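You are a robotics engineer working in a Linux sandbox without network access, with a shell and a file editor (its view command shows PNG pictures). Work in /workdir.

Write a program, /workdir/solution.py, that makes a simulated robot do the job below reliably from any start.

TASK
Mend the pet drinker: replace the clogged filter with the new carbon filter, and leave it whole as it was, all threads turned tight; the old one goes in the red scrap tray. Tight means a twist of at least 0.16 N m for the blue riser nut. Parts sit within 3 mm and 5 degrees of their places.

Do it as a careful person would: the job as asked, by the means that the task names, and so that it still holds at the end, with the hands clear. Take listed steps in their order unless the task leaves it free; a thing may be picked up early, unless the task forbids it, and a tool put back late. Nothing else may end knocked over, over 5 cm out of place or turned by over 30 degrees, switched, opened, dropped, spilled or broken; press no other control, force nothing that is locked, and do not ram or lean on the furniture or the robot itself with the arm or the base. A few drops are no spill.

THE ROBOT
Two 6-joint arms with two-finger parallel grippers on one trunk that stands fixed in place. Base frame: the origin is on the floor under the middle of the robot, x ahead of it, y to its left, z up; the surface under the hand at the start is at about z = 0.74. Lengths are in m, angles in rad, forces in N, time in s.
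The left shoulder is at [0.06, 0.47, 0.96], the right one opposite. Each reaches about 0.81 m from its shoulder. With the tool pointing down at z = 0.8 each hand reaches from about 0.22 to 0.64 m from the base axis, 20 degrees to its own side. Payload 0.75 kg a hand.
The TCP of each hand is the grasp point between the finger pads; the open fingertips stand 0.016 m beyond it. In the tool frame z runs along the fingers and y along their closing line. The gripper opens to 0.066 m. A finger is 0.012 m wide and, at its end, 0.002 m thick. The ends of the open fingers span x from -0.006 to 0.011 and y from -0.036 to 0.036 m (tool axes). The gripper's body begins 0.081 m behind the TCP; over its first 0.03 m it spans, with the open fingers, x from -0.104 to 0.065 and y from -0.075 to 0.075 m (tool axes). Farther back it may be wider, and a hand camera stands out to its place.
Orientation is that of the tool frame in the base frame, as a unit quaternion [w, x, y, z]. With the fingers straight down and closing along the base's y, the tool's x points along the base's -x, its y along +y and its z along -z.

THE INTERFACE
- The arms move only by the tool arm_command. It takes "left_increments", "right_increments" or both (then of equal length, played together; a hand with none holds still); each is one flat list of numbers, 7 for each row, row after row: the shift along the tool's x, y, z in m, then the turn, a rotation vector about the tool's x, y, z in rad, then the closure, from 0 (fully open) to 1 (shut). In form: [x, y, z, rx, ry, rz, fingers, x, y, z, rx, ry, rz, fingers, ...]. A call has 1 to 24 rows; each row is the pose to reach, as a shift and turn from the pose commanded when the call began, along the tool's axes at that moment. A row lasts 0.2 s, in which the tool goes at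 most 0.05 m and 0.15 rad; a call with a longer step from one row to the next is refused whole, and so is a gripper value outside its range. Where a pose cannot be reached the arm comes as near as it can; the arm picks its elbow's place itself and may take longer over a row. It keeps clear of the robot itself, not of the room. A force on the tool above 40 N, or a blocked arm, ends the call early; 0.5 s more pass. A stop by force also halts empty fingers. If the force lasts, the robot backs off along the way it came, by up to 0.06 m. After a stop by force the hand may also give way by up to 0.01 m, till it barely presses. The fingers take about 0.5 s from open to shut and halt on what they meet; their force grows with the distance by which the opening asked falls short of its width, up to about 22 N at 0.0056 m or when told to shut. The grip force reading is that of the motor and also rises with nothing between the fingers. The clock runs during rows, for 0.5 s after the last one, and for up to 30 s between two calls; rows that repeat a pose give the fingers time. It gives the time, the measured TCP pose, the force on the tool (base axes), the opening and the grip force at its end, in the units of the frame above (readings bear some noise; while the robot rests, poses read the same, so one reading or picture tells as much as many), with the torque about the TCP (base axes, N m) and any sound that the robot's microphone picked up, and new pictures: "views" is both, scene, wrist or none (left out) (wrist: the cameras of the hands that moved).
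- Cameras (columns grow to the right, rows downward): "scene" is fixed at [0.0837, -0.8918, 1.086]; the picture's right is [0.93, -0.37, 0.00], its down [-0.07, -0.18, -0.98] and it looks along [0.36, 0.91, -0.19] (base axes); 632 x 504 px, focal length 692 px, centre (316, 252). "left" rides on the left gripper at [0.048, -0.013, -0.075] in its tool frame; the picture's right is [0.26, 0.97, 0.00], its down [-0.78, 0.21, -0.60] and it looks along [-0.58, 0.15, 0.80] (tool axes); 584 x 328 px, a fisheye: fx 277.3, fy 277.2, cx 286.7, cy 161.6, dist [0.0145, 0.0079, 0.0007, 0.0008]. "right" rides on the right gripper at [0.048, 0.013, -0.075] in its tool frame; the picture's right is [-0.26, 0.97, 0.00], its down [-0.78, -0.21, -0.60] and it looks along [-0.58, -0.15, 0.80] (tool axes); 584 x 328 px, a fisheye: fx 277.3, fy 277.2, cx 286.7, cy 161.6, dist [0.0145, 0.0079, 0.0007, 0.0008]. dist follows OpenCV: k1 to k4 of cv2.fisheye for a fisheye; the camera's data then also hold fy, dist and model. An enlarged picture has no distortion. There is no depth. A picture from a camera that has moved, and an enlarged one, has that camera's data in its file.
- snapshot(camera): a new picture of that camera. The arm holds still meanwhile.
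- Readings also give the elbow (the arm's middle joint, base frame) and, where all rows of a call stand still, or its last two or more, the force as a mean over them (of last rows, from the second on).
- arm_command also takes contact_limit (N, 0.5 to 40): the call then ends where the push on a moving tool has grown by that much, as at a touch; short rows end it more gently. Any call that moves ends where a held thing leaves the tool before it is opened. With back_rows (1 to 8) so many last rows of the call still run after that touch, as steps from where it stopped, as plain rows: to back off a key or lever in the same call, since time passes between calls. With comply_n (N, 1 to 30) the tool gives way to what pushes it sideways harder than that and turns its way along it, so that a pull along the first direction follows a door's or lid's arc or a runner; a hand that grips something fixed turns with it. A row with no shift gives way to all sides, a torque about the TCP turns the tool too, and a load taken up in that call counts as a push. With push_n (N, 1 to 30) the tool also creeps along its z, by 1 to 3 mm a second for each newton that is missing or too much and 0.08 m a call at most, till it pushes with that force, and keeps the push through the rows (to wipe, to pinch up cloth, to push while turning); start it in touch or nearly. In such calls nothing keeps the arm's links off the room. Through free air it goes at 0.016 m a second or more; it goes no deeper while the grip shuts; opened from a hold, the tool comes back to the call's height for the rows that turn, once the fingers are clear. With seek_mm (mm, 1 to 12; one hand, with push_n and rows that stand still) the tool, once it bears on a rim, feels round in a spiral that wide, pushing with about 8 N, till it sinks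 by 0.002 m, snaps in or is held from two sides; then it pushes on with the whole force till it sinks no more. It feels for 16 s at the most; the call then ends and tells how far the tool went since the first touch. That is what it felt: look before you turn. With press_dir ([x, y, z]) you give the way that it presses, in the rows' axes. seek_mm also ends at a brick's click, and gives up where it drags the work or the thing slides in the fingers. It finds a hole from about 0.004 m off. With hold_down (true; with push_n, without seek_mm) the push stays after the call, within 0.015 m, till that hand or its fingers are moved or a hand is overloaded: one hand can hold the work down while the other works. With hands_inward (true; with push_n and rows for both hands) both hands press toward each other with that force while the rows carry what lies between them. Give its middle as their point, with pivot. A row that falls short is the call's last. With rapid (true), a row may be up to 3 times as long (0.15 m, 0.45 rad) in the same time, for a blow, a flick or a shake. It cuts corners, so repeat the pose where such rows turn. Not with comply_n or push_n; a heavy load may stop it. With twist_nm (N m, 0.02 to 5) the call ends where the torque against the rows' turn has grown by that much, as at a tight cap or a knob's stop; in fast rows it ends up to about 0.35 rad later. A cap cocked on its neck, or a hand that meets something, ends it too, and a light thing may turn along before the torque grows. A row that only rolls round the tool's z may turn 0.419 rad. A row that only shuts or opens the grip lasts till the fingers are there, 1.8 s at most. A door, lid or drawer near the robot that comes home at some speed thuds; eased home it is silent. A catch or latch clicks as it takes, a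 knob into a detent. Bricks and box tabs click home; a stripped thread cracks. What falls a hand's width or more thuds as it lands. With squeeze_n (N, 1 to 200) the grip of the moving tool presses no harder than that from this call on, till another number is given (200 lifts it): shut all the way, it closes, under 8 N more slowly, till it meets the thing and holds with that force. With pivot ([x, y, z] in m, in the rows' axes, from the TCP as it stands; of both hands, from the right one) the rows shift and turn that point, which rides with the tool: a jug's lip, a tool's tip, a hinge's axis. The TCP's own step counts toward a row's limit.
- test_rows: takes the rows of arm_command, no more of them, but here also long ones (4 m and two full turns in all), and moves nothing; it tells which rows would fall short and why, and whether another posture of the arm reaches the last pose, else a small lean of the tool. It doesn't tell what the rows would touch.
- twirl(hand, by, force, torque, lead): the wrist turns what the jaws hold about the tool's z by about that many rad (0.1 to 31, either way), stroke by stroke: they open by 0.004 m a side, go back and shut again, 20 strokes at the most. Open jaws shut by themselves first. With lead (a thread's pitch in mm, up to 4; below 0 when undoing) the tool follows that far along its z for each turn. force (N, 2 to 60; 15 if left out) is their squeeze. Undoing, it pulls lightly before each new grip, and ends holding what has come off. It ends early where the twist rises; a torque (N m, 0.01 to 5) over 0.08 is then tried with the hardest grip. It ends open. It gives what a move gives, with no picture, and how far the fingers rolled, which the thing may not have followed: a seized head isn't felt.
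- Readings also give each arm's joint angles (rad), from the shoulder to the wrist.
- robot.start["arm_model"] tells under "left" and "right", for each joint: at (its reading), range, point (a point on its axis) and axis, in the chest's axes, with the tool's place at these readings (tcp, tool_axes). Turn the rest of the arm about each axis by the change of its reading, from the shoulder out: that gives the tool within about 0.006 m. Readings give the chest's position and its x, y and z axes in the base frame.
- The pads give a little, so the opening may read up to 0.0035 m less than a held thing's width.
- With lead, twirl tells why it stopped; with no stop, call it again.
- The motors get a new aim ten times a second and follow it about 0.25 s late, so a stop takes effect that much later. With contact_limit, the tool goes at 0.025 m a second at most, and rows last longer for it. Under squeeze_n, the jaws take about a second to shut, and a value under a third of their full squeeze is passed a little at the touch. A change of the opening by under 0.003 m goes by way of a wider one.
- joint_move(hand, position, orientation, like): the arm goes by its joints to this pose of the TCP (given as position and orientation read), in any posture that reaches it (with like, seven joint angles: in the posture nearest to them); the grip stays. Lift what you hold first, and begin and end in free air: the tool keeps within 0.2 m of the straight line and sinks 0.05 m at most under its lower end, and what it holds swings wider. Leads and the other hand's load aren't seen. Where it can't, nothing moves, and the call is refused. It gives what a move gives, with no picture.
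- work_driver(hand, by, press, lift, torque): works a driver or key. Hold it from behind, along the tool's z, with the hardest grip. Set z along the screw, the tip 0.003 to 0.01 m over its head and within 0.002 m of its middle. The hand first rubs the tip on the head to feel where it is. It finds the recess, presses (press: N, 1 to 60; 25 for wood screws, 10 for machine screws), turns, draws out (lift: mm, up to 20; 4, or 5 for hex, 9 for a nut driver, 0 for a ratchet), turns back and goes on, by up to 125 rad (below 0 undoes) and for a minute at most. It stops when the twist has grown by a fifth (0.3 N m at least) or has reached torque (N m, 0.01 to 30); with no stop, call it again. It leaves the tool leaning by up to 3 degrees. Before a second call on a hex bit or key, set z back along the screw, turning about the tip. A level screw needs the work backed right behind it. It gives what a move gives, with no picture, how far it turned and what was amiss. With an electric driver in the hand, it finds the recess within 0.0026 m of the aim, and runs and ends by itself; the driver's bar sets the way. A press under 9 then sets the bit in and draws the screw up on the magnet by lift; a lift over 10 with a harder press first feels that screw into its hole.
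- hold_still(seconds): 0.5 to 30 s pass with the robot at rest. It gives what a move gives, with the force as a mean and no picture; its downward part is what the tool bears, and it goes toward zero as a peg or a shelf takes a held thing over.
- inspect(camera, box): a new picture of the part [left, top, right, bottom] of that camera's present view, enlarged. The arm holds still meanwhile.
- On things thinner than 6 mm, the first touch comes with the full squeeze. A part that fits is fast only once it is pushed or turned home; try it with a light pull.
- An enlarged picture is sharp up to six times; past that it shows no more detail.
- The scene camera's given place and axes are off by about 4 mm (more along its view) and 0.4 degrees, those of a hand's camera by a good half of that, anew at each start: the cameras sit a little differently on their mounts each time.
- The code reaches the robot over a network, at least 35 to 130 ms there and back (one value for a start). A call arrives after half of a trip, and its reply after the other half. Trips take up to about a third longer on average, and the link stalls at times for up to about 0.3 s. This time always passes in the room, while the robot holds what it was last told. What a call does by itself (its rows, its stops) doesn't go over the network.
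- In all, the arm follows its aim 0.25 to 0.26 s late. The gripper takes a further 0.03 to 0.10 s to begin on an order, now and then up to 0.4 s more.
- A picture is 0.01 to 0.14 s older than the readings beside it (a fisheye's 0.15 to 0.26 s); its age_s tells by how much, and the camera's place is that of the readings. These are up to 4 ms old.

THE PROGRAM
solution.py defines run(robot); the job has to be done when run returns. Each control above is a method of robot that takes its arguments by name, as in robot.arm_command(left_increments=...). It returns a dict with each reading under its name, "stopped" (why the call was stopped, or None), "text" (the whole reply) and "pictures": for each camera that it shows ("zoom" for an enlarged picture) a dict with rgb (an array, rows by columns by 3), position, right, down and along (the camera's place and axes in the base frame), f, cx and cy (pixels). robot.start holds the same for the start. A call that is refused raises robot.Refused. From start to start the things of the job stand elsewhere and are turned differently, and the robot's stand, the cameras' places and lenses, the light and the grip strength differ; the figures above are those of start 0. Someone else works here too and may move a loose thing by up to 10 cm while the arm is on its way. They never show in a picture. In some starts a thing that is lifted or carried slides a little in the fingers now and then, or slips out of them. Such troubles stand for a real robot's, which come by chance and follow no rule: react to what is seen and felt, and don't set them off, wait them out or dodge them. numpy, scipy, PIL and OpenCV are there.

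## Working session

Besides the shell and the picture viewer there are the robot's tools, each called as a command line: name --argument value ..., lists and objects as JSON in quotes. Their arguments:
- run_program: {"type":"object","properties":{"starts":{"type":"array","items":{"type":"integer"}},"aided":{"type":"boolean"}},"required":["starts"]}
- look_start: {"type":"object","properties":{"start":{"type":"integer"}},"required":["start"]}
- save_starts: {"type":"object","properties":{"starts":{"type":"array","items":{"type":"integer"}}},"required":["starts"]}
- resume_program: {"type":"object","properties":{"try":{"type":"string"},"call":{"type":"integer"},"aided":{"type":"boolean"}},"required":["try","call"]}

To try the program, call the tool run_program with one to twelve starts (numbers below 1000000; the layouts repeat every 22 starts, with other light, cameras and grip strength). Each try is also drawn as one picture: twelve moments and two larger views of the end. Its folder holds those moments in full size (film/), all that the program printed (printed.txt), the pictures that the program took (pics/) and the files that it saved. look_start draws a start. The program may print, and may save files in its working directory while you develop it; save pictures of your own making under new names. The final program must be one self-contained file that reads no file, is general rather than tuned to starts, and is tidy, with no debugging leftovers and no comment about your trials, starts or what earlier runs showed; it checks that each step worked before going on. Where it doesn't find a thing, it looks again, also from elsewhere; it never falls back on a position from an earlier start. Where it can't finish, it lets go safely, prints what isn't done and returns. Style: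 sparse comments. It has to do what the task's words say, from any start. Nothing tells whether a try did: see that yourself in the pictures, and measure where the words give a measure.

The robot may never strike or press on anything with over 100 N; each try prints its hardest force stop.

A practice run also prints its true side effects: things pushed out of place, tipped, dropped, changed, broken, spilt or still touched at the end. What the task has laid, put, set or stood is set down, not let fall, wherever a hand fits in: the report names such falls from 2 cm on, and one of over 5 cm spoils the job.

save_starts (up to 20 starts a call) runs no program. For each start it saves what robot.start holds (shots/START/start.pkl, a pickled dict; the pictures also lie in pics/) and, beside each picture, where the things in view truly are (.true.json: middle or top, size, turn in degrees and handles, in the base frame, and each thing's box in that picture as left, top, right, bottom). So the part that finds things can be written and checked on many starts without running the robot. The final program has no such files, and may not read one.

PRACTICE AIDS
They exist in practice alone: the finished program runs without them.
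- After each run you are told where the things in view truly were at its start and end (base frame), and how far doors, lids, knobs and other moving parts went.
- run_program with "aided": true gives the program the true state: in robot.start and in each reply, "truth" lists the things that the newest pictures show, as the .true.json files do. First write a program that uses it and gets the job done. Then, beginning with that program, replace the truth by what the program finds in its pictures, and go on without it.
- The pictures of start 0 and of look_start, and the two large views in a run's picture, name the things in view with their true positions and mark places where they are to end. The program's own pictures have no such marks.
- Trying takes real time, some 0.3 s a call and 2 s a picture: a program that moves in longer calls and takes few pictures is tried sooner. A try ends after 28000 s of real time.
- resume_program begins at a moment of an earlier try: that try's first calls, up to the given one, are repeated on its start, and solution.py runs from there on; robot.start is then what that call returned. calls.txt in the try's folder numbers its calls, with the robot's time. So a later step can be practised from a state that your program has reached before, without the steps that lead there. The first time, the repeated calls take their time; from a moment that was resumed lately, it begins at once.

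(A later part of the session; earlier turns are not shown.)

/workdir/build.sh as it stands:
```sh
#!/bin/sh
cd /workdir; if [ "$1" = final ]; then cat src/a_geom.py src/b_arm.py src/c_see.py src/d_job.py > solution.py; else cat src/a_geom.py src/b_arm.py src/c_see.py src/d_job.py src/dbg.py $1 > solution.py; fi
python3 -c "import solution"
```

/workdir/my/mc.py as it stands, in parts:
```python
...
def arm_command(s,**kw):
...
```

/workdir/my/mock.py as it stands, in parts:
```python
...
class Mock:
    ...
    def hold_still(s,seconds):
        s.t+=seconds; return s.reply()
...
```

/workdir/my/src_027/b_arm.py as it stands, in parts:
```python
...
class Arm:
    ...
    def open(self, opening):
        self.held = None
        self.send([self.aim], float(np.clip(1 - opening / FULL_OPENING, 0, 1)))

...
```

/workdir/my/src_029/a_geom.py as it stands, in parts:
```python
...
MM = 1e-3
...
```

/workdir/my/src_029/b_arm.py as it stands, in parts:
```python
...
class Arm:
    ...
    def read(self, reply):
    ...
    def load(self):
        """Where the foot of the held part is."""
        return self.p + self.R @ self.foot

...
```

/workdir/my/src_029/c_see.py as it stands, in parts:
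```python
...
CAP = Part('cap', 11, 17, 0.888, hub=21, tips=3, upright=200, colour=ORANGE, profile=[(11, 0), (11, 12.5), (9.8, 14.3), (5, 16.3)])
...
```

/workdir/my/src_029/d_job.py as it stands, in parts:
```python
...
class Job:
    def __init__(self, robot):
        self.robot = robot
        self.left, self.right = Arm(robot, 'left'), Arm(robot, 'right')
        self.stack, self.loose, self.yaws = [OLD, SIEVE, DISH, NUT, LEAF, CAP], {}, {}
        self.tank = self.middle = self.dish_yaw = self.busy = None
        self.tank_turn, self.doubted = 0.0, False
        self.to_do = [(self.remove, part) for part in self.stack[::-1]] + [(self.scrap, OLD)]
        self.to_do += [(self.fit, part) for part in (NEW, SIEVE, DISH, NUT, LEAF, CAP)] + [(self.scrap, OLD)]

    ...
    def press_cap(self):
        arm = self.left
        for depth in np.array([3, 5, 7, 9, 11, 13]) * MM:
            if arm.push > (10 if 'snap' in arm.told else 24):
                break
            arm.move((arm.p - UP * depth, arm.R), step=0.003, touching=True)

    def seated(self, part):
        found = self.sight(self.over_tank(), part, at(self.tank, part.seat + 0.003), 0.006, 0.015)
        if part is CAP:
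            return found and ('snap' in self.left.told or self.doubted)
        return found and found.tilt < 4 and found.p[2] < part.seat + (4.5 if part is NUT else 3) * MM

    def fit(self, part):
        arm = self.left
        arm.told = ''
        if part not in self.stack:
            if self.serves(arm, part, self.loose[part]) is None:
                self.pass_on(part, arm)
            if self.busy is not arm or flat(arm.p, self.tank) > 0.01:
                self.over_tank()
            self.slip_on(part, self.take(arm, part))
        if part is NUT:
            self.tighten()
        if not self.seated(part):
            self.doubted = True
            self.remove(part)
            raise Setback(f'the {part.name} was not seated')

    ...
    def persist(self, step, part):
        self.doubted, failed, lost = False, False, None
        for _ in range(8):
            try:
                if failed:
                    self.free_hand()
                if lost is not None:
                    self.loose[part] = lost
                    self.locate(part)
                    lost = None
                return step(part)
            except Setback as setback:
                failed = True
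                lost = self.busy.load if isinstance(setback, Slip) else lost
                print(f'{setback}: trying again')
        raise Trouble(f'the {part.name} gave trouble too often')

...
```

```bash
cd /workdir && cat my/sum.py; ls runs/027_start1013; grep -l snap runs/02[247]*/* 2>/dev/null | head -50
```

```text
import glob,re,sys
for r in sorted(glob.glob('runs/%s/trace.txt'%sys.argv[1])):
    L=open(r).read().split('\n'); out=[]
    for i,l in enumerate(L):
        if re.search(r'  cinch ',l):
            T=[]
            for k in L[i+1:]:
                if re.search('let_go|cinch|regrip|TROUBLE',k): break
                g=re.search(r'Tz (\S+)',k)
                if g: T.append(g[1])
            out.append('cinch %s: %s'%(l.split()[3],' '.join(T[1:])))
    ins=[]
    for i,l in enumerate(L):
        m=re.search(r'  slip_on (\w+)',l)
        if not m or 'TROUBLE' in l: continue
        a=[]
        for k in L[i+1:]:
            if re.search('let_go|TROUBLE',k): break
            if 'work_in' in k: a.append(0)
            if re.search(r'\. l 24 ',k) and a: a[-1]+=1
        ins.append('%s%s'%(m[1][:4],a))
    F=max(abs(float(x)) for x in re.findall(r'F \[.*?, .*?, (.*?)\]',' '.join(L)))
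    print(r[5:-10].ljust(12),' '.join(ins),'maxFz',F,'|',' ; '.join(out))
calls.txt
film
film.png
log.pkl
pics
printed.txt
solution.py
state_115_remove_dish.pkl
state_130_remove_sieve.pkl
state_145_remove_clogged.pkl
state_160_scrap_clogged.pkl
state_17_remove_cap.pkl
state_189_fit_new.pkl
state_234_fit_sieve.pkl
state_253_fit_dish.pkl
state_270_fit_nut.pkl
state_34_remove_leaf.pkl
state_360_fit_leaf.pkl
state_381_fit_cap.pkl
state_404_scrap_clogged.pkl
state_53_remove_nut.pkl
trace.txt
runs/022_start221/solution.py
runs/022_start221/state_395_scrap_clogged.pkl
runs/022_start221/trace.txt
runs/022_start224/solution.py
runs/022_start225/solution.py
runs/022_start225/state_410_scrap_clogged.pkl
runs/022_start225/trace.txt
runs/022_start226/solution.py
runs/022_start226/state_397_scrap_clogged.pkl
runs/022_start226/trace.txt
runs/022_start227/solution.py
runs/022_start227/state_435_scrap_clogged.pkl
runs/022_start227/trace.txt
runs/022_start228/solution.py
runs/022_start228/state_387_scrap_clogged.pkl
runs/022_start228/trace.txt
runs/022_start230/solution.py
runs/022_start230/state_415_scrap_clogged.pkl
runs/022_start230/trace.txt
runs/022_start231/solution.py
runs/022_start231/state_404_scrap_clogged.pkl
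runs/022_start231/trace.txt
runs/022_start232/solution.py
runs/022_start232/state_437_scrap_clogged.pkl
runs/022_start232/trace.txt
runs/022_start233/solution.py
runs/022_start233/state_499_scrap_clogged.pkl
runs/022_start233/trace.txt
runs/022_start234/solution.py
runs/022_start234/state_388_scrap_clogged.pkl
runs/022_start234/trace.txt
runs/022_start238/solution.py
runs/022_start238/state_409_scrap_clogged.pkl
runs/022_start238/trace.txt
runs/024_start1001/solution.py
runs/024_start1001/state_363_scrap_clogged.pkl
runs/024_start1001/trace.txt
runs/024_start1002/solution.py
runs/024_start1002/state_417_scrap_clogged.pkl
runs/024_start1002/trace.txt
runs/024_start1003/solution.py
runs/024_start1003/state_446_scrap_clogged.pkl
runs/024_start1003/trace.txt
runs/024_start1004/solution.py
runs/024_start1004/state_387_scrap_clogged.pkl
runs/024_start1004/trace.txt
runs/024_start1005/solution.py
runs/024_start1005/state_408_scrap_clogged.pkl
runs/024_start1005/trace.txt
runs/024_start1006/solution.py
```

```bash
cd /workdir && for r in runs/02[247]_*; do [ -f $r/trace.txt ] || continue; awk -v r=$r '/  press_cap/{on=1; printf "%s:", substr(r,6)} on&&/ \. l /{match($0,/\[[^]]*\]/); s=substr($0,RSTART,RLENGTH); n=split(s,a," "); match($0,/F \[[^]]*\]/); f=substr($0,RSTART,RLENGTH); split(f,b,","); printf " z%s F%s", a[n], b[3]} on&&/!!/{printf " <%s>", substr($0,18,40)} on&&/let_go|TROUBLE/{on=0; print ""}' $r/trace.txt; done | tr -d ']'
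```

```text
022_start221: z908.1 F 9.6 <ne heard: snap> z907.3 F 10.3
022_start225: z907.7 F 4.5 z907.6 F 8.2 <ne heard: snap> z906.4 F 10.6
022_start226: z907.2 F 8.1 z907.2 F 7.8 <ne heard: snap> z906.5 F 11.3
022_start227: z F 10.1 <ne heard: snap> z906.3 F 11.3
022_start228: z907.1 F 6.8 z F 6.9 z906.8 F 9.7 <ne heard: snap> z905.7 F 15.5
022_start230: z909.2 F 5.6 z F 8.0 <ne heard: snap> z907.9 F 9.7 z907.7 F 15.9
022_start231: z906.7 F 9.5 <ne heard: snap> z905.9 F 9.9 z905.8 F 15.0
022_start232: z903.6 F 2.1 z903.3 F 8.2 <ne heard: snap> z902.6 F 11.0
022_start233: z F -0.9 z913.4 F -0.2 z912.8 F 4.5 z912.8 F 7.3 z912.9 F 8.8 z912.9 F 9.6
022_start233: z907.7 F 1.6 z907.5 F 5.2 z907.4 F 9.5 <ne heard: snap> z906.3 F 11.0
022_start234: z907.9 F 8.2 <ne heard: snap> z907.2 F 10.7
022_start238: z906.7 F 3.9 z906.5 F 7.1 <ne heard: snap> z906.1 F 10.0 z905.6 F 13.7
024_start1001: <ne heard: snap> z906.6 F 7.5 z906.6 F 11.8
024_start1002: z904.3 F 5.6 z904.2 F 7.8 z904.1 F 8.9 <ne heard: snap> z903.4 F 12.3
024_start1003: z908.8 F 3.0 z908.6 F 6.0 <ne heard: snap> z907.5 F 11.9
024_start1004: z F 6.3 <ne heard: snap> z908.3 F 10.3
024_start1005: z F 3.6 z905.6 F 7.1 <ne heard: snap> z904.9 F 10.3
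024_start1006: z908.2 F 7.0 z908.1 F 8.9 z907.9 F 10.9 <ne heard: snap> z907.2 F 16.5
024_start1007: z909.2 F 2.7 z909.1 F 4.9 <ne heard: snap> z907.7 F 12.3
024_start1008: <ne heard: snap> z F 10.9
024_start1009: z907.4 F 2.1 z907.2 F 8.1 z907.4 F 8.0 <ne heard: snap> z906.4 F 12.2
024_start1010: z F 4.6 z904.8 F 4.8 <ne heard: snap> z904.1 F 12.4
024_start1011: <ne heard: snap> z906.7 F 5.8 z906.5 F 4.8 z906.4 F 13.3
024_start1012: z F 3.1 z907.6 F 8.6 z907.7 F 8.5 <ne heard: snap> z906.8 F 14.0
027_start1013: z907.7 F 3.6 z907.2 F 7.6 z906.8 F 9.1 <ne heard: snap> z906.1 F 13.3
027_start1014: z907.2 F 8.1 <ne heard: snap> z906.7 F 10.8
027_start1015: z F 6.4 z905.9 F 7.8 z905.9 F 9.4 <ne heard: snap> z904.7 F 15.2
027_start1016: z907.8 F 0.7 z906.8 F 6.8 <ne heard: snap> z905.6 F 13.2
027_start1017: z906.8 F 7.8 z906.8 F 7.4 z906.7 F 10.3 <ne heard: snap> z905.9 F 13.5
027_start1018: <ne heard: snap> z904.7 F 8.3 z904.7 F 12.3
027_start1019: z905.2 F 2.5 z905.1 F 5.6 z F 4.9 <ne heard: snap> z903.9 F 12.7
027_start1020: z907.6 F 6.6 z907.5 F 8.2 z907.4 F 10.9 <ne heard: snap> z906.4 F 13.4
027_start1021: z907.4 F 4.4 z907.3 F 7.9 z907.1 F 8.8 z F 9.5 <ne heard: snap> z906.3 F 14.9
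027_start1022: z910.6 F 7.6 z910.5 F 8.0 z910.7 F 6.9 <ne heard: snap> z909.5 F 14.5
027_start1025: z F 1.3 z F 1.4 z907.8 F 4.5 z907.5 F 9.8 <ne heard: snap> z906.9 F 14.6
027_start1031: z907.2 F 4.4 <ne heard: snap> z905.8 F 13.0
```

```bash
cd /workdir && cat > my/probe.py <<'EOF'
def run(robot):
    s = robot.start
    print(s['text'][:1500])
    print(robot.hold_still(seconds=0.5)['text'][:900])
EOF
cp my/probe.py solution.py
```

```text
(no output)
```

```bash
cd /workdir && cat > my/probe.py <<'EOF'
def show(r):
    extra = [l for l in r['text'].split('\n') if 'heard' in l or 'stopped' in l]
    print(r['left_position'], r['left_ft_force'], r['left_opening'], r['left_joint angles'], extra)
def run(robot):
    show(robot.start)
    for i in range(8):
        r = robot.arm_command(left_increments=[0, 0, 0.003, 0, 0, 0, 1] * 3)
        show(r)
        if r['left_ft_force'][2] > 26: break
EOF
cp my/probe.py solution.py
```

```text
(no output)
```

resume_program --try "029_start66013" --call 426

```text
start 66013: the program ran to its end; ended at 779 s after 8 calls; force stops 1, the hardest at 40 N; side effects: none; picture: runs/030_start66013/film.png
truly, at the start (base frame, m): carbon filter middle [0.384, 0.005, 0.76], turned -95.0 degrees; steel hair sieve middle [0.53, 0.152, 0.832], turned -90.0 degrees; white drinking dish middle [0.53, 0.152, 0.851], turned -90.0 degrees; green leaf spout middle [0.53, 0.152, 0.88], turned -90.0 degrees; blue riser nut middle [0.53, 0.152, 0.866], turned -90.0 degrees; orange spout cap middle [0.53, 0.152, 0.896], turned -90.0 degrees; clogged filter middle [0.53, 0.152, 0.818], turned -90.0 degrees; drinker scrap top [0.575, -0.158, 0.753], turned -90.0 degrees; fridge door middle [0.361, 0.976, 1.262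], turned to -0.0 degrees (shut 0.0, open 112.0); red scrap tray middle [0.575, -0.158, 0.764], turned -90.0 degrees; pet drinker tank middle [0.53, 0.152, 0.822], turned -90.0 degrees; grey drinker board middle [0.5, 0.152, 0.744], turned -90.0 degrees
truly, at the end (base frame, m): carbon filter middle [0.53, 0.154, 0.818], turned -96.0 degrees; steel hair sieve middle [0.402, 0.293, 0.76], turned -87.0 degrees; white drinking dish middle [0.575, 0.362, 0.757], turned -88.0 degrees; green leaf spout middle [0.49, 0.499, 0.756], turned -90.0 degrees; blue riser nut middle [0.575, 0.499, 0.755], turned 26.0 degrees; orange spout cap middle [0.419, 0.482, 0.757], turned -88.0 degrees; clogged filter middle [0.576, -0.153, 0.764], turned -117.0 degrees; drinker scrap top [0.575, -0.158, 0.753], turned -90.0 degrees; pet drinker tank middle [0.53, 0.154, 0.822], turned -89.0 degrees; grey drinker board middle [0.5, 0.152, 0.744], turned -90.0 degrees; red scrap tray middle [0.575, -0.158, 0.764], turned -90.0 degrees; pet drinker leaflet middle [0.79, 0.152, 0.873], turned -90.0 degrees; white baking board middle [0.555, 0.152, 0.556], turned -90.0 degrees
truly, parts that move: fridge door turns from 0 (shut) to 112 (open) degrees: -0 at the start, -0 to -0 on the way, -0 at the end
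[0.4746, 0.0847, 0.9815] [5.5, -5.8, 2.0] 0.0 [0.773, 0.848, 0.0, 0.497, -0.068, 1.751, 0.0] []
[0.4749, 0.0847, 0.9786] [6.1, -6.0, 2.1] 0.0 [0.773, 0.846, 0.0, 0.51, -0.068, 1.74, 0.002] []
[0.4752, 0.084, 0.9733] [5.9, -5.6, 0.9] 0.0 [0.771, 0.843, 0.0, 0.534, -0.068, 1.721, 0.002] []
[0.4753, 0.0839, 0.9697] [6.4, -5.8, 1.1] 0.0 [0.771, 0.838, 0.0, 0.557, -0.066, 1.703, 0.002] []
[0.4752, 0.0841, 0.9674] [5.9, -6.1, 0.8] 0.0 [0.771, 0.833, 0.0, 0.574, -0.066, 1.691, 0.003] []
[0.4752, 0.0843, 0.9645] [6.8, -6.0, 1.3] 0.0 [0.771, 0.829, 0.0, 0.593, -0.066, 1.677, 0.003] []
[0.475, 0.0847, 0.9606] [6.2, -7.0, 2.3] 0.0 [0.771, 0.82, 0.0, 0.62, -0.066, 1.658, 0.005] []
[0.4753, 0.0841, 0.9587] [5.4, -5.5, 0.6] 0.0 [0.771, 0.82, 0.0, 0.628, -0.066, 1.649, 0.005] []
[0.475, 0.0848, 0.9553] [3.7, -3.3, -0.1] 0.0 [0.771, 0.815, 0.0, 0.649, -0.066, 1.635, 0.007] []
```

```bash
cd /workdir && cp my/final_029.py solution.py && wc -l solution.py && ls runs/030_start66013 runs/030_start66013/film && wc -l runs/030_start66013/calls.txt && python3 - <<'EOF'
a=[l.split() for l in open('/workdir/runs/029_start66013/calls.txt')]
b=[l.split() for l in open('/workdir/runs/030_start66013/calls.txt')]
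print(len(a),len(b),a[0],b[0])
last=0
for x,y in zip(a,b):
    try: d=float(y[1])-float(x[1])
    except Exception: continue
    if abs(d-last)>0.25: print(x,y,round(d,1))
    last=d
EOF
```

```text
1277 solution.py
runs/030_start66013:
calls.txt
film
film.png
printed.txt
solution.py

runs/030_start66013/film:
00_0s.png
01_23s.png
02_60s.png
03_85s.png
04_130s.png
05_171s.png
06_247s.png
07_309s.png
08_431s.png
09_539s.png
10_712s.png
11_779s.png
434 runs/030_start66013/calls.txt
480 434 ['1', '4.2', 's', 'arm_command'] ['1', '4.2', 's', 'arm_command']
['48', '85.0', 's', 'arm_command'] ['48', '84.7', 's', 'arm_command'] -0.3
['64', '111.1', 's', 'arm_command'] ['64', '110.1', 's', 'arm_command'] -1.0
['75', '132.7', 's', 'arm_command'] ['75', '130.8', 's', 'arm_command'] -1.9
['78', '139.3', 's', 'arm_command'] ['78', '136.9', 's', 'arm_command'] -2.4
['80', '144.9', 's', 'arm_command'] ['80', '142.9', 's', 'arm_command'] -2.0
['102', '194.4', 's', 'arm_command'] ['102', '193.2', 's', 'arm_command'] -1.2
['119', '222.9', 's', 'arm_command'] ['119', '221.9', 's', 'arm_command'] -1.0
['174', '312.7', 's', 'arm_command'] ['174', '310.8', 's', 'arm_command'] -1.9
['219', '383.4', 's', 'arm_command'] ['219', '382.0', 's', 'arm_command'] -1.4
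['233', '413.8', 's', 'arm_command'] ['233', '411.9', 's', 'arm_command'] -1.9
['235', '416.9', 's', 'arm_command'] ['235', '415.6', 's', 'arm_command'] -1.3
['255', '449.3', 's', 'arm_command'] ['255', '447.0', 's', 'arm_command'] -2.3
['258', '454.5', 's', 'arm_command'] ['258', '451.8', 's', 'arm_command'] -2.7
['259', '455.9', 's', 'arm_command'] ['259', '452.8', 's', 'arm_command'] -3.1
['283', '493.0', 's', 'arm_command'] ['283', '489.4', 's', 'arm_command'] -3.6
['307', '547.9', 's', 'arm_command'] ['307', '543.6', 's', 'arm_command'] -4.3
['312', '553.4', 's', 'arm_command'] ['312', '549.6', 's', 'arm_command'] -3.8
['319', '562.2', 's', 'arm_command'] ['319', '558.0', 's', 'arm_command'] -4.2
['322', '568.9', 's', 'arm_command'] ['322', '565.2', 's', 'arm_command'] -3.7
['326', '576.8', 's', 'arm_command'] ['326', '572.7', 's', 'arm_command'] -4.1
['328', '582.9', 's', 'arm_command'] ['328', '578.5', 's', 'arm_command'] -4.4
['329', '584.8', 's', 'arm_command'] ['329', '579.5', 's', 'arm_command'] -5.3
['336', '599.8', 's', 'arm_command'] ['336', '593.4', 's', 'arm_command'] -6.4
['342', '615.0', 's', 'arm_command'] ['342', '606.9', 's', 'arm_command'] -8.1
['343', '616.0', 's', 'arm_command'] ['343', '608.9', 's', 'arm_command'] -7.1
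['347', '623.6', 's', 'arm_command'] ['347', '616.0', 's', 'arm_command'] -7.6
['354', '638.3', 's', 'arm_command'] ['354', '630.2', 's', 'arm_command'] -8.1
['356', '645.3', 's', 'arm_command'] ['356', '636.3', 's', 'arm_command'] -9.0
['360', '662.0', 's', 'arm_command'] ['360', '653.0', 's', 'arm_command'] -9.0
['364', '669.3', 's', 'arm_command'] ['364', '660.4', 's', 'arm_command'] -8.9
['366', '675.9', 's', 'arm_command'] ['366', '666.5', 's', 'arm_command'] -9.4
['368', '684.3', 's', 'arm_command'] ['368', '676.9', 's', 'arm_command'] -7.4
['376', '692.1', 's', 'arm_command'] ['376', '685.5', 's', 'arm_command'] -6.6
['378', '695.1', 's', 'arm_command'] ['378', '689.3', 's', 'arm_command'] -5.8
['381', '701.9', 's', 'arm_command'] ['381', '693.2', 's', 'arm_command'] -8.7
['383', '703.5', 's', 'arm_command'] ['383', '694.2', 's', 'arm_command'] -9.3
['386', '706.8', 's', 'arm_command'] ['386', '697.3', 's', 'arm_command'] -9.5
['389', '710.3', 's', 'arm_command'] ['389', '700.3', 's', 'arm_command'] -10.0
['390', '711.7', 's', 'arm_command'] ['390', '701.1', 's', 'arm_command'] -10.6
['392', '716.5', 's', 'arm_command'] ['392', '703.7', 's', 'arm_command'] -12.8
['395', '723.9', 's', 'arm_command'] ['395', '706.5', 's', 'arm_command'] -17.4
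['400', '739.6', 's', 'arm_command'] ['400', '721.9', 's', 'arm_command'] -17.7
['402', '742.4', 's', 'arm_command'] ['402', '724.0', 's', 'arm_command'] -18.4
['427', '790.4', 's', 'arm_command'] ['427', '770.9', 's', 'arm_command'] -19.5
['429', '793.1', 's', 'arm_command'] ['429', '773.3', 's', 'arm_command'] -19.8
['430', '794.9', 's', 'hold_still'] ['430', '774.5', 's', 'arm_command'] -20.4
['431', '795.0', 's', 'inspect'] ['431', '775.6', 's', 'arm_command'] -19.4
['432', '796.9', 's', 'hold_still'] ['432', '776.8', 's', 'arm_command'] -20.1
['433', '796.9', 's', 'inspect'] ['433', '778.0', 's', 'arm_command'] -18.9
['434', '798.5', 's', 'arm_command'] ['434', '779.2', 's', 'arm_command'] -19.3
```

View /workdir/runs/030_start66013/film.png

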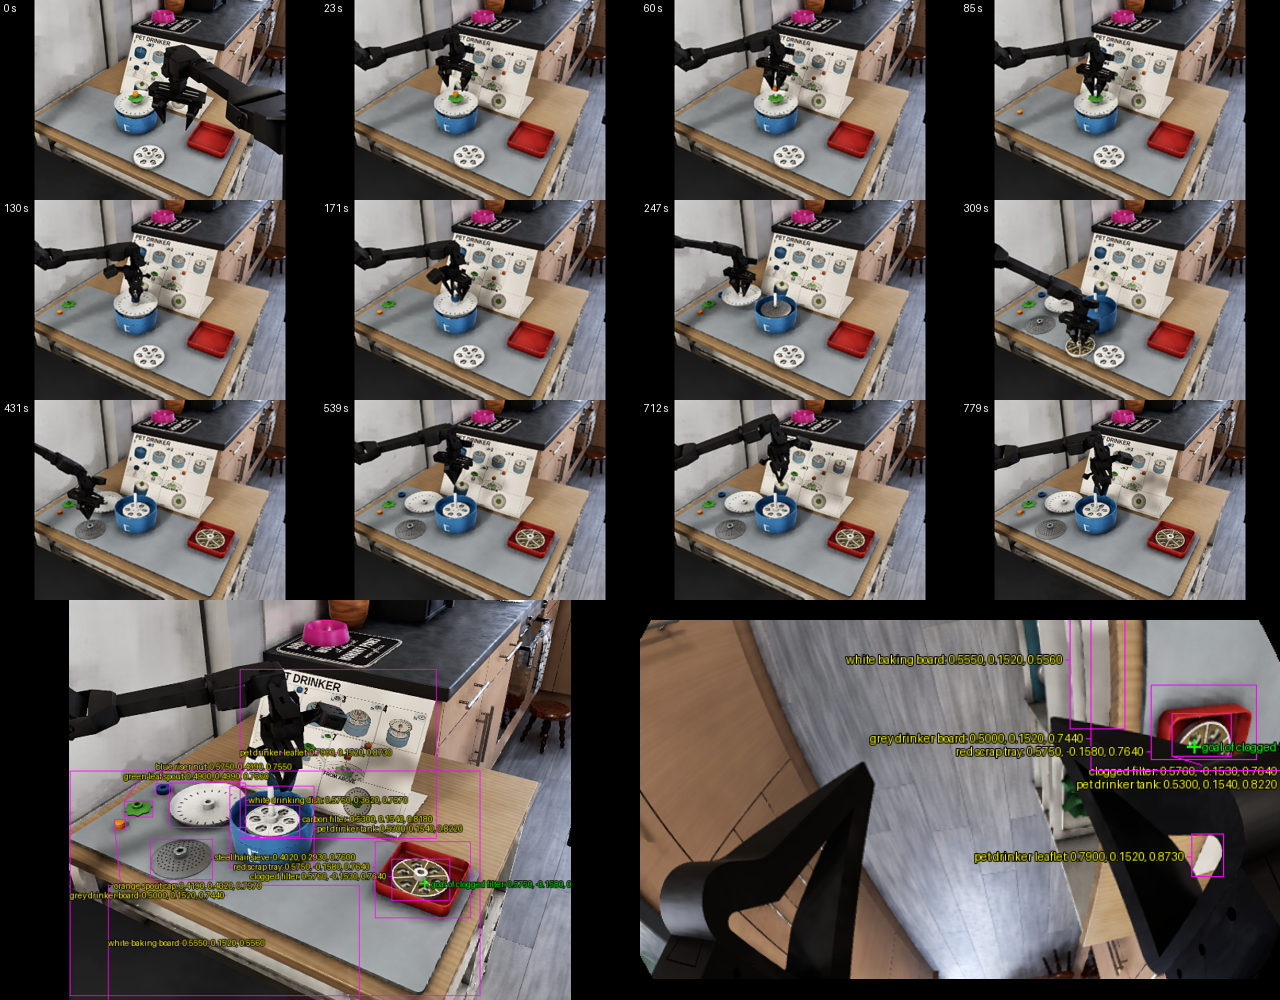

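```bash
cd /workdir && python3 - <<'EOF'
import re
p='src/d_job.py'; s=open(p).read()
s=s.replace("np.array([3, 5, 7, 9, 11, 13]) * MM","np.array([3, 5, 7, 9, 11, 13, 16, 19, 22, 26, 30]) * MM")
s=s.replace("return found and ('snap' in self.left.told or self.doubted)","return found and 'snap' in self.left.told")
s=s.replace("self.tank_turn, self.doubted = 0.0, False","self.tank_turn = 0.0")
s=s.replace("            self.doubted = True\n","")
s=s.replace("self.doubted, failed, lost = False, False, None","failed, lost = False, None")
open(p,'w').write(s)
EOF
grep -n doubted src/*.py; diff my/src_029/d_job.py src/d_job.py
cat > my/cap.py <<'EOF'
_init = Job.__init__
def init(self, robot):
    _init(self, robot)
    self.to_do = [(self.remove, CAP), (self.fit, CAP)] * 3
Job.__init__ = init
EOF
./build.sh my/cap.py
python3 - <<'EOF'
import glob,json
for n in range(22):
    f=glob.glob(f'/workdir/shots/{n}/pics/*scene.true.json')
    if f:
        d=json.load(open(f[0])); d=d if isinstance(d,list) else d.get('things',d)
        print(n,[ (t.get('centre') or t.get('middle')) for t in d if 'dish' in t['name']], end='; ')
EOF
```

```text
23c23
<         self.tank_turn, self.doubted = 0.0, False
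---
>         self.tank_turn = 0.0
535c535
<         for depth in np.array([3, 5, 7, 9, 11, 13]) * MM:
---
>         for depth in np.array([3, 5, 7, 9, 11, 13, 16, 19, 22, 26, 30]) * MM:
543c543
<             return found and ('snap' in self.left.told or self.doubted)
---
>             return found and 'snap' in self.left.told
558d557
<             self.doubted = True
579c578
<         self.doubted, failed, lost = False, False, None
---
>         failed, lost = False, None
0 [[0.43, 0.052, 0.851]]; 1 [[0.43, 0.152, 0.851]]; 2 [[0.43, 0.102, 0.851]]; 3 [[0.48, 0.202, 0.851]]; 4 [[0.43, 0.052, 0.851]]; 5 [[0.48, 0.152, 0.851]]; 6 [[0.43, 0.152, 0.851]]; 7 [[0.43, 0.052, 0.851]]; 8 [[0.48, 0.152, 0.851]]; 9 [[0.53, 0.202, 0.851]]; 10 [[0.48, 0.102, 0.851]]; 11 [[0.43, 0.102, 0.851]]; 12 [[0.43, 0.052, 0.851]]; 13 [[0.53, 0.152, 0.851]]; 14 [[0.48, 0.202, 0.851]]; 15 [[0.43, 0.052, 0.851]]; 16 [[0.43, 0.202, 0.851]]; 17 [[0.48, 0.102, 0.851]]; 18 [[0.43, 0.152, 0.851]]; 19 [[0.53, 0.152, 0.851]]; 20 [[0.43, 0.052, 0.851]]; 21 [[0.48, 0.102, 0.851]]; 
```

run_program --starts '[66013,233,66019,1013,9,31,53,35,41,1021]' --aided true

```text
start 66013: the program ran to its end; ended at 279 s after 157 calls; force stops 0; side effects: none; picture: runs/031_start66013/film.png
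truly, at the start (base frame, m): carbon filter middle [0.384, 0.005, 0.76], turned -95.0 degrees; steel hair sieve middle [0.53, 0.152, 0.832], turned -90.0 degrees; white drinking dish middle [0.53, 0.152, 0.851], turned -90.0 degrees; green leaf spout middle [0.53, 0.152, 0.88], turned -90.0 degrees; blue riser nut middle [0.53, 0.152, 0.866], turned -90.0 degrees; orange spout cap middle [0.53, 0.152, 0.896], turned -90.0 degrees; clogged filter middle [0.53, 0.152, 0.818], turned -90.0 degrees; drinker scrap top [0.575, -0.158, 0.753], turned -90.0 degrees; fridge door middle [0.361, 0.976, 1.262], turned to -0.0 degrees (shut 0.0, open 112.0); red scrap tray middle [0.575, -0.158, 0.764], turned -90.0 degrees; pet drinker tank middle [0.53, 0.152, 0.822], turned -90.0 degrees; grey drinker board middle [0.5, 0.152, 0.744], turned -90.0 degrees
truly, at the end (base frame, m): carbon filter middle [0.384, 0.005, 0.76], turned -95.0 degrees; steel hair sieve middle [0.53, 0.152, 0.832], turned -90.0 degrees; white drinking dish middle [0.53, 0.152, 0.851], turned -90.0 degrees; green leaf spout middle [0.531, 0.152, 0.88], turned -88.0 degrees; blue riser nut middle [0.53, 0.152, 0.866], turned -90.0 degrees; orange spout cap middle [0.53, 0.152, 0.896], turned -85.0 degrees; clogged filter middle [0.53, 0.152, 0.818], turned -90.0 degrees; drinker scrap top [0.575, -0.158, 0.753], turned -90.0 degrees; pet drinker tank middle [0.53, 0.152, 0.822], turned -90.0 degrees; grey drinker board middle [0.5, 0.152, 0.744], turned -90.0 degrees; red scrap tray middle [0.575, -0.158, 0.764], turned -90.0 degrees
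truly, parts that move: fridge door turns from 0 (shut) to 112 (open) degrees: -0 at the start, -0 to -0 on the way, -0 at the end
The drinker is mended.

start 233: the program ran to its end; ended at 278 s after 152 calls; force stops 0; side effects: none; picture: runs/031_start233/film.png
truly, at the start (base frame, m): carbon filter middle [0.384, 0.005, 0.76], turned -95.0 degrees; white drinking dish middle [0.53, 0.152, 0.851], turned -90.0 degrees; green leaf spout middle [0.53, 0.152, 0.88], turned -90.0 degrees; orange spout cap middle [0.53, 0.152, 0.896], turned -90.0 degrees; drinker scrap top [0.575, -0.158, 0.753], turned -90.0 degrees; red scrap tray middle [0.575, -0.158, 0.764], turned -90.0 degrees; pet drinker tank middle [0.53, 0.152, 0.822], turned -90.0 degrees; grey drinker board middle [0.5, 0.152, 0.744], turned -90.0 degrees
truly, at the end (base frame, m): carbon filter middle [0.384, 0.005, 0.76], turned -95.0 degrees; white drinking dish middle [0.53, 0.152, 0.851], turned -90.0 degrees; green leaf spout middle [0.531, 0.152, 0.88], turned -90.0 degrees; orange spout cap middle [0.53, 0.152, 0.896], turned -87.0 degrees; drinker scrap top [0.575, -0.158, 0.753], turned -90.0 degrees; pet drinker tank middle [0.53, 0.152, 0.822], turned -90.0 degrees; grey drinker board middle [0.5, 0.152, 0.744], turned -90.0 degrees; red scrap tray middle [0.575, -0.158, 0.764], turned -90.0 degrees
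The drinker is mended.

start 66019: the program ran to its end; ended at 385 s after 220 calls; force stops 0; side effects: none; picture: runs/031_start66019/film.png
truly, at the start (base frame, m): carbon filter middle [0.366, 0.062, 0.76], turned 112.0 degrees; steel hair sieve middle [0.53, 0.152, 0.832], turned -90.0 degrees; white drinking dish middle [0.53, 0.152, 0.851], turned -90.0 degrees; green leaf spout middle [0.53, 0.152, 0.88], turned -90.0 degrees; orange spout cap middle [0.53, 0.152, 0.896], turned -90.0 degrees; clogged filter middle [0.53, 0.152, 0.818], turned -90.0 degrees; drinker scrap top [0.575, -0.158, 0.753], turned -90.0 degrees; pet drinker tank middle [0.53, 0.152, 0.822], turned -90.0 degrees; grey drinker board middle [0.5, 0.152, 0.744], turned -90.0 degrees; red scrap tray middle [0.575, -0.158, 0.764], turned -90.0 degrees
truly, at the end (base frame, m): carbon filter middle [0.366, 0.062, 0.76], turned 112.0 degrees; steel hair sieve middle [0.53, 0.152, 0.832], turned -90.0 degrees; white drinking dish middle [0.53, 0.152, 0.851], turned -90.0 degrees; green leaf spout middle [0.529, 0.152, 0.88], turned -77.0 degrees; orange spout cap middle [0.53, 0.152, 0.896], turned -59.0 degrees; clogged filter middle [0.53, 0.152, 0.818], turned -90.0 degrees; pet drinker tank middle [0.53, 0.152, 0.822], turned -90.0 degrees; grey drinker board middle [0.5, 0.152, 0.744], turned -90.0 degrees; red scrap tray middle [0.575, -0.158, 0.764], turned -90.0 degrees
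the cap is not seen on the riser: trying again
The drinker is mended.

start 1013: the program ran to its end; ended at 237 s after 139 calls; force stops 0; side effects: none; picture: runs/031_start1013/film.png
truly, at the start (base frame, m): carbon filter middle [0.445, 0.008, 0.76], turned -139.0 degrees; white drinking dish middle [0.43, 0.152, 0.851], turned -90.0 degrees; green leaf spout middle [0.43, 0.152, 0.88], turned -90.0 degrees; orange spout cap middle [0.43, 0.152, 0.896], turned -90.0 degrees; drinker scrap top [0.475, -0.158, 0.753], turned -90.0 degrees; pet drinker tank middle [0.43, 0.152, 0.822], turned -90.0 degrees; red scrap tray middle [0.475, -0.158, 0.764], turned -90.0 degrees; grey drinker board middle [0.4, 0.152, 0.744], turned -90.0 degrees; pet drinker leaflet middle [0.69, 0.152, 0.873], turned -90.0 degrees
truly, at the end (base frame, m): carbon filter middle [0.445, 0.008, 0.76], turned -139.0 degrees; white drinking dish middle [0.43, 0.152, 0.851], turned -90.0 degrees; green leaf spout middle [0.429, 0.151, 0.88], turned -89.0 degrees; orange spout cap middle [0.43, 0.152, 0.896], turned -93.0 degrees; drinker scrap top [0.475, -0.158, 0.753], turned -90.0 degrees; pet drinker tank middle [0.43, 0.152, 0.822], turned -90.0 degrees; red scrap tray middle [0.475, -0.158, 0.764], turned -90.0 degrees; grey drinker board middle [0.4, 0.152, 0.744], turned -90.0 degrees; pet drinker leaflet middle [0.69, 0.152, 0.873], turned -90.0 degrees
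The drinker is mended.

start 9: the program ran to its end; ended at 235 s after 140 calls; force stops 0; side effects: none; picture: runs/031_start9/film.png
truly, at the start (base frame, m): carbon filter middle [0.385, -0.04, 0.76], turned 17.0 degrees; steel hair sieve middle [0.53, 0.202, 0.832], turned -90.0 degrees; white drinking dish middle [0.53, 0.202, 0.851], turned -90.0 degrees; green leaf spout middle [0.53, 0.202, 0.88], turned -90.0 degrees; blue riser nut middle [0.53, 0.202, 0.866], turned -90.0 degrees; orange spout cap middle [0.53, 0.202, 0.896], turned -90.0 degrees; clogged filter middle [0.53, 0.202, 0.818], turned -90.0 degrees; drinker scrap top [0.575, -0.108, 0.753], turned -90.0 degrees; pet drinker tank middle [0.53, 0.202, 0.822], turned -90.0 degrees; grey drinker board middle [0.5, 0.202, 0.744], turned -90.0 degrees; red scrap tray middle [0.575, -0.108, 0.764], turned -90.0 degrees
truly, at the end (base frame, m): carbon filter middle [0.385, -0.04, 0.76], turned 17.0 degrees; steel hair sieve middle [0.53, 0.202, 0.832], turned -90.0 degrees; white drinking dish middle [0.53, 0.202, 0.851], turned -90.0 degrees; green leaf spout middle [0.53, 0.202, 0.88], turned -89.0 degrees; blue riser nut middle [0.53, 0.202, 0.866], turned -90.0 degrees; orange spout cap middle [0.53, 0.202, 0.896], turned -95.0 degrees; clogged filter middle [0.53, 0.202, 0.818], turned -90.0 degrees; pet drinker tank middle [0.53, 0.202, 0.822], turned -90.0 degrees; grey drinker board middle [0.5, 0.202, 0.744], turned -90.0 degrees; red scrap tray middle [0.575, -0.108, 0.764], turned -90.0 degrees
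The drinker is mended.

start 31: the program ran to its end; ended at 222 s after 134 calls; force stops 0; side effects: none; picture: runs/031_start31/film.png
truly, at the start (base frame, m): carbon filter middle [0.385, -0.04, 0.76], turned 17.0 degrees; steel hair sieve middle [0.53, 0.202, 0.832], turned -90.0 degrees; white drinking dish middle [0.53, 0.202, 0.851], turned -90.0 degrees; green leaf spout middle [0.53, 0.202, 0.88], turned -90.0 degrees; blue riser nut middle [0.53, 0.202, 0.866], turned -90.0 degrees; orange spout cap middle [0.53, 0.202, 0.896], turned -90.0 degrees; drinker scrap top [0.575, -0.108, 0.753], turned -90.0 degrees; pet drinker tank middle [0.53, 0.202, 0.822], turned -90.0 degrees; grey drinker board middle [0.5, 0.202, 0.744], turned -90.0 degrees; red scrap tray middle [0.575, -0.108, 0.764], turned -90.0 degrees
truly, at the end (base frame, m): carbon filter middle [0.385, -0.04, 0.76], turned 17.0 degrees; steel hair sieve middle [0.53, 0.202, 0.832], turned -90.0 degrees; white drinking dish middle [0.53, 0.202, 0.851], turned -90.0 degrees; green leaf spout middle [0.53, 0.201, 0.88], turned -90.0 degrees; blue riser nut middle [0.53, 0.202, 0.866], turned -90.0 degrees; orange spout cap middle [0.53, 0.202, 0.896], turned -98.0 degrees; drinker scrap top [0.575, -0.108, 0.753], turned -90.0 degrees; pet drinker tank middle [0.53, 0.202, 0.822], turned -90.0 degrees; grey drinker board middle [0.5, 0.202, 0.744], turned -90.0 degrees; red scrap tray middle [0.575, -0.108, 0.764], turned -90.0 degrees; green striped fence post middle [0.445, 0.272, 0.579], turned -90.0 degrees
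The drinker is mended.

start 53: the program ran to its end; ended at 223 s after 137 calls; force stops 0; side effects: none; picture: runs/031_start53/film.png
truly, at the start (base frame, m): carbon filter middle [0.385, -0.04, 0.76], turned 17.0 degrees; steel hair sieve middle [0.53, 0.202, 0.832], turned -90.0 degrees; white drinking dish middle [0.53, 0.202, 0.851], turned -90.0 degrees; green leaf spout middle [0.53, 0.202, 0.88], turned -90.0 degrees; blue riser nut middle [0.53, 0.202, 0.866], turned -90.0 degrees; orange spout cap middle [0.53, 0.202, 0.896], turned -90.0 degrees; clogged filter middle [0.53, 0.202, 0.818], turned -90.0 degrees; drinker scrap top [0.575, -0.108, 0.753], turned -90.0 degrees; pet drinker tank middle [0.53, 0.202, 0.822], turned -90.0 degrees; grey drinker board middle [0.5, 0.202, 0.744], turned -90.0 degrees; red scrap tray middle [0.575, -0.108, 0.764], turned -90.0 degrees; pet drinker leaflet middle [0.79, 0.202, 0.873], turned -90.0 degrees
truly, at the end (base frame, m): carbon filter middle [0.385, -0.04, 0.76], turned 17.0 degrees; steel hair sieve middle [0.53, 0.202, 0.832], turned -90.0 degrees; white drinking dish middle [0.53, 0.202, 0.851], turned -90.0 degrees; green leaf spout middle [0.53, 0.202, 0.88], turned -90.0 degrees; blue riser nut middle [0.53, 0.202, 0.866], turned -90.0 degrees; orange spout cap middle [0.53, 0.202, 0.896], turned -88.0 degrees; drinker scrap top [0.575, -0.108, 0.753], turned -90.0 degrees; pet drinker tank middle [0.53, 0.202, 0.822], turned -90.0 degrees; grey drinker board middle [0.5, 0.202, 0.744], turned -90.0 degrees; red scrap tray middle [0.575, -0.108, 0.764], turned -90.0 degrees
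The drinker is mended.

start 35: the program ran to its end; ended at 268 s after 152 calls; force stops 0; side effects: none; picture: runs/031_start35/film.png
truly, at the start (base frame, m): carbon filter middle [0.384, 0.005, 0.76], turned -95.0 degrees; white drinking dish middle [0.53, 0.152, 0.851], turned -90.0 degrees; green leaf spout middle [0.53, 0.152, 0.88], turned -90.0 degrees; orange spout cap middle [0.53, 0.152, 0.896], turned -90.0 degrees; drinker scrap top [0.575, -0.158, 0.753], turned -90.0 degrees; red scrap tray middle [0.575, -0.158, 0.764], turned -90.0 degrees; pet drinker tank middle [0.53, 0.152, 0.822], turned -90.0 degrees; grey drinker board middle [0.5, 0.152, 0.744], turned -90.0 degrees
truly, at the end (base frame, m): carbon filter middle [0.384, 0.005, 0.76], turned -95.0 degrees; white drinking dish middle [0.53, 0.152, 0.851], turned -90.0 degrees; green leaf spout middle [0.531, 0.152, 0.88], turned -89.0 degrees; orange spout cap middle [0.53, 0.152, 0.896], turned -87.0 degrees; drinker scrap top [0.575, -0.158, 0.753], turned -90.0 degrees; pet drinker tank middle [0.53, 0.152, 0.822], turned -90.0 degrees; grey drinker board middle [0.5, 0.152, 0.744], turned -90.0 degrees; red scrap tray middle [0.575, -0.158, 0.764], turned -90.0 degrees
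The drinker is mended.

start 41: the program ran to its end; ended at 271 s after 157 calls; force stops 0; side effects: none; picture: runs/031_start41/film.png
truly, at the start (base frame, m): carbon filter middle [0.366, 0.062, 0.76], turned 112.0 degrees; steel hair sieve middle [0.53, 0.152, 0.832], turned -90.0 degrees; white drinking dish middle [0.53, 0.152, 0.851], turned -90.0 degrees; green leaf spout middle [0.53, 0.152, 0.88], turned -90.0 degrees; orange spout cap middle [0.53, 0.152, 0.896], turned -90.0 degrees; clogged filter middle [0.53, 0.152, 0.818], turned -90.0 degrees; drinker scrap top [0.575, -0.158, 0.753], turned -90.0 degrees; red scrap tray middle [0.575, -0.158, 0.764], turned -90.0 degrees; pet drinker tank middle [0.53, 0.152, 0.822], turned -90.0 degrees; grey drinker board middle [0.5, 0.152, 0.744], turned -90.0 degrees
truly, at the end (base frame, m): carbon filter middle [0.366, 0.062, 0.76], turned 112.0 degrees; white drinking dish middle [0.53, 0.152, 0.851], turned -90.0 degrees; green leaf spout middle [0.53, 0.153, 0.88], turned -89.0 degrees; orange spout cap middle [0.53, 0.152, 0.896], turned -91.0 degrees; drinker scrap top [0.575, -0.158, 0.753], turned -90.0 degrees; pet drinker tank middle [0.53, 0.152, 0.822], turned -90.0 degrees; grey drinker board middle [0.5, 0.152, 0.744], turned -90.0 degrees; red scrap tray middle [0.575, -0.158, 0.764], turned -90.0 degrees
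The drinker is mended.

start 1021: the program ran to its end; ended at 206 s after 122 calls; force stops 0; side effects: none; picture: runs/031_start1021/film.png
truly, at the start (base frame, m): carbon filter middle [0.385, -0.04, 0.76], turned 17.0 degrees; steel hair sieve middle [0.53, 0.202, 0.832], turned -90.0 degrees; white drinking dish middle [0.53, 0.202, 0.851], turned -90.0 degrees; green leaf spout middle [0.53, 0.202, 0.88], turned -90.0 degrees; blue riser nut middle [0.53, 0.202, 0.866], turned -90.0 degrees; orange spout cap middle [0.53, 0.202, 0.896], turned -90.0 degrees; drinker scrap top [0.575, -0.108, 0.753], turned -90.0 degrees; pet drinker tank middle [0.53, 0.202, 0.822], turned -90.0 degrees; grey drinker board middle [0.5, 0.202, 0.744], turned -90.0 degrees; red scrap tray middle [0.575, -0.108, 0.764], turned -90.0 degrees
truly, at the end (base frame, m): carbon filter middle [0.385, -0.04, 0.76], turned 17.0 degrees; steel hair sieve middle [0.53, 0.202, 0.832], turned -90.0 degrees; white drinking dish middle [0.53, 0.202, 0.851], turned -90.0 degrees; green leaf spout middle [0.53, 0.203, 0.88], turned -90.0 degrees; blue riser nut middle [0.53, 0.202, 0.866], turned -90.0 degrees; orange spout cap middle [0.53, 0.202, 0.896], turned -91.0 degrees; drinker scrap top [0.575, -0.108, 0.753], turned -90.0 degrees; pet drinker tank middle [0.53, 0.202, 0.822], turned -90.0 degrees; grey drinker board middle [0.5, 0.202, 0.744], turned -90.0 degrees; red scrap tray middle [0.575, -0.108, 0.764], turned -90.0 degrees
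The drinker is mended.
```

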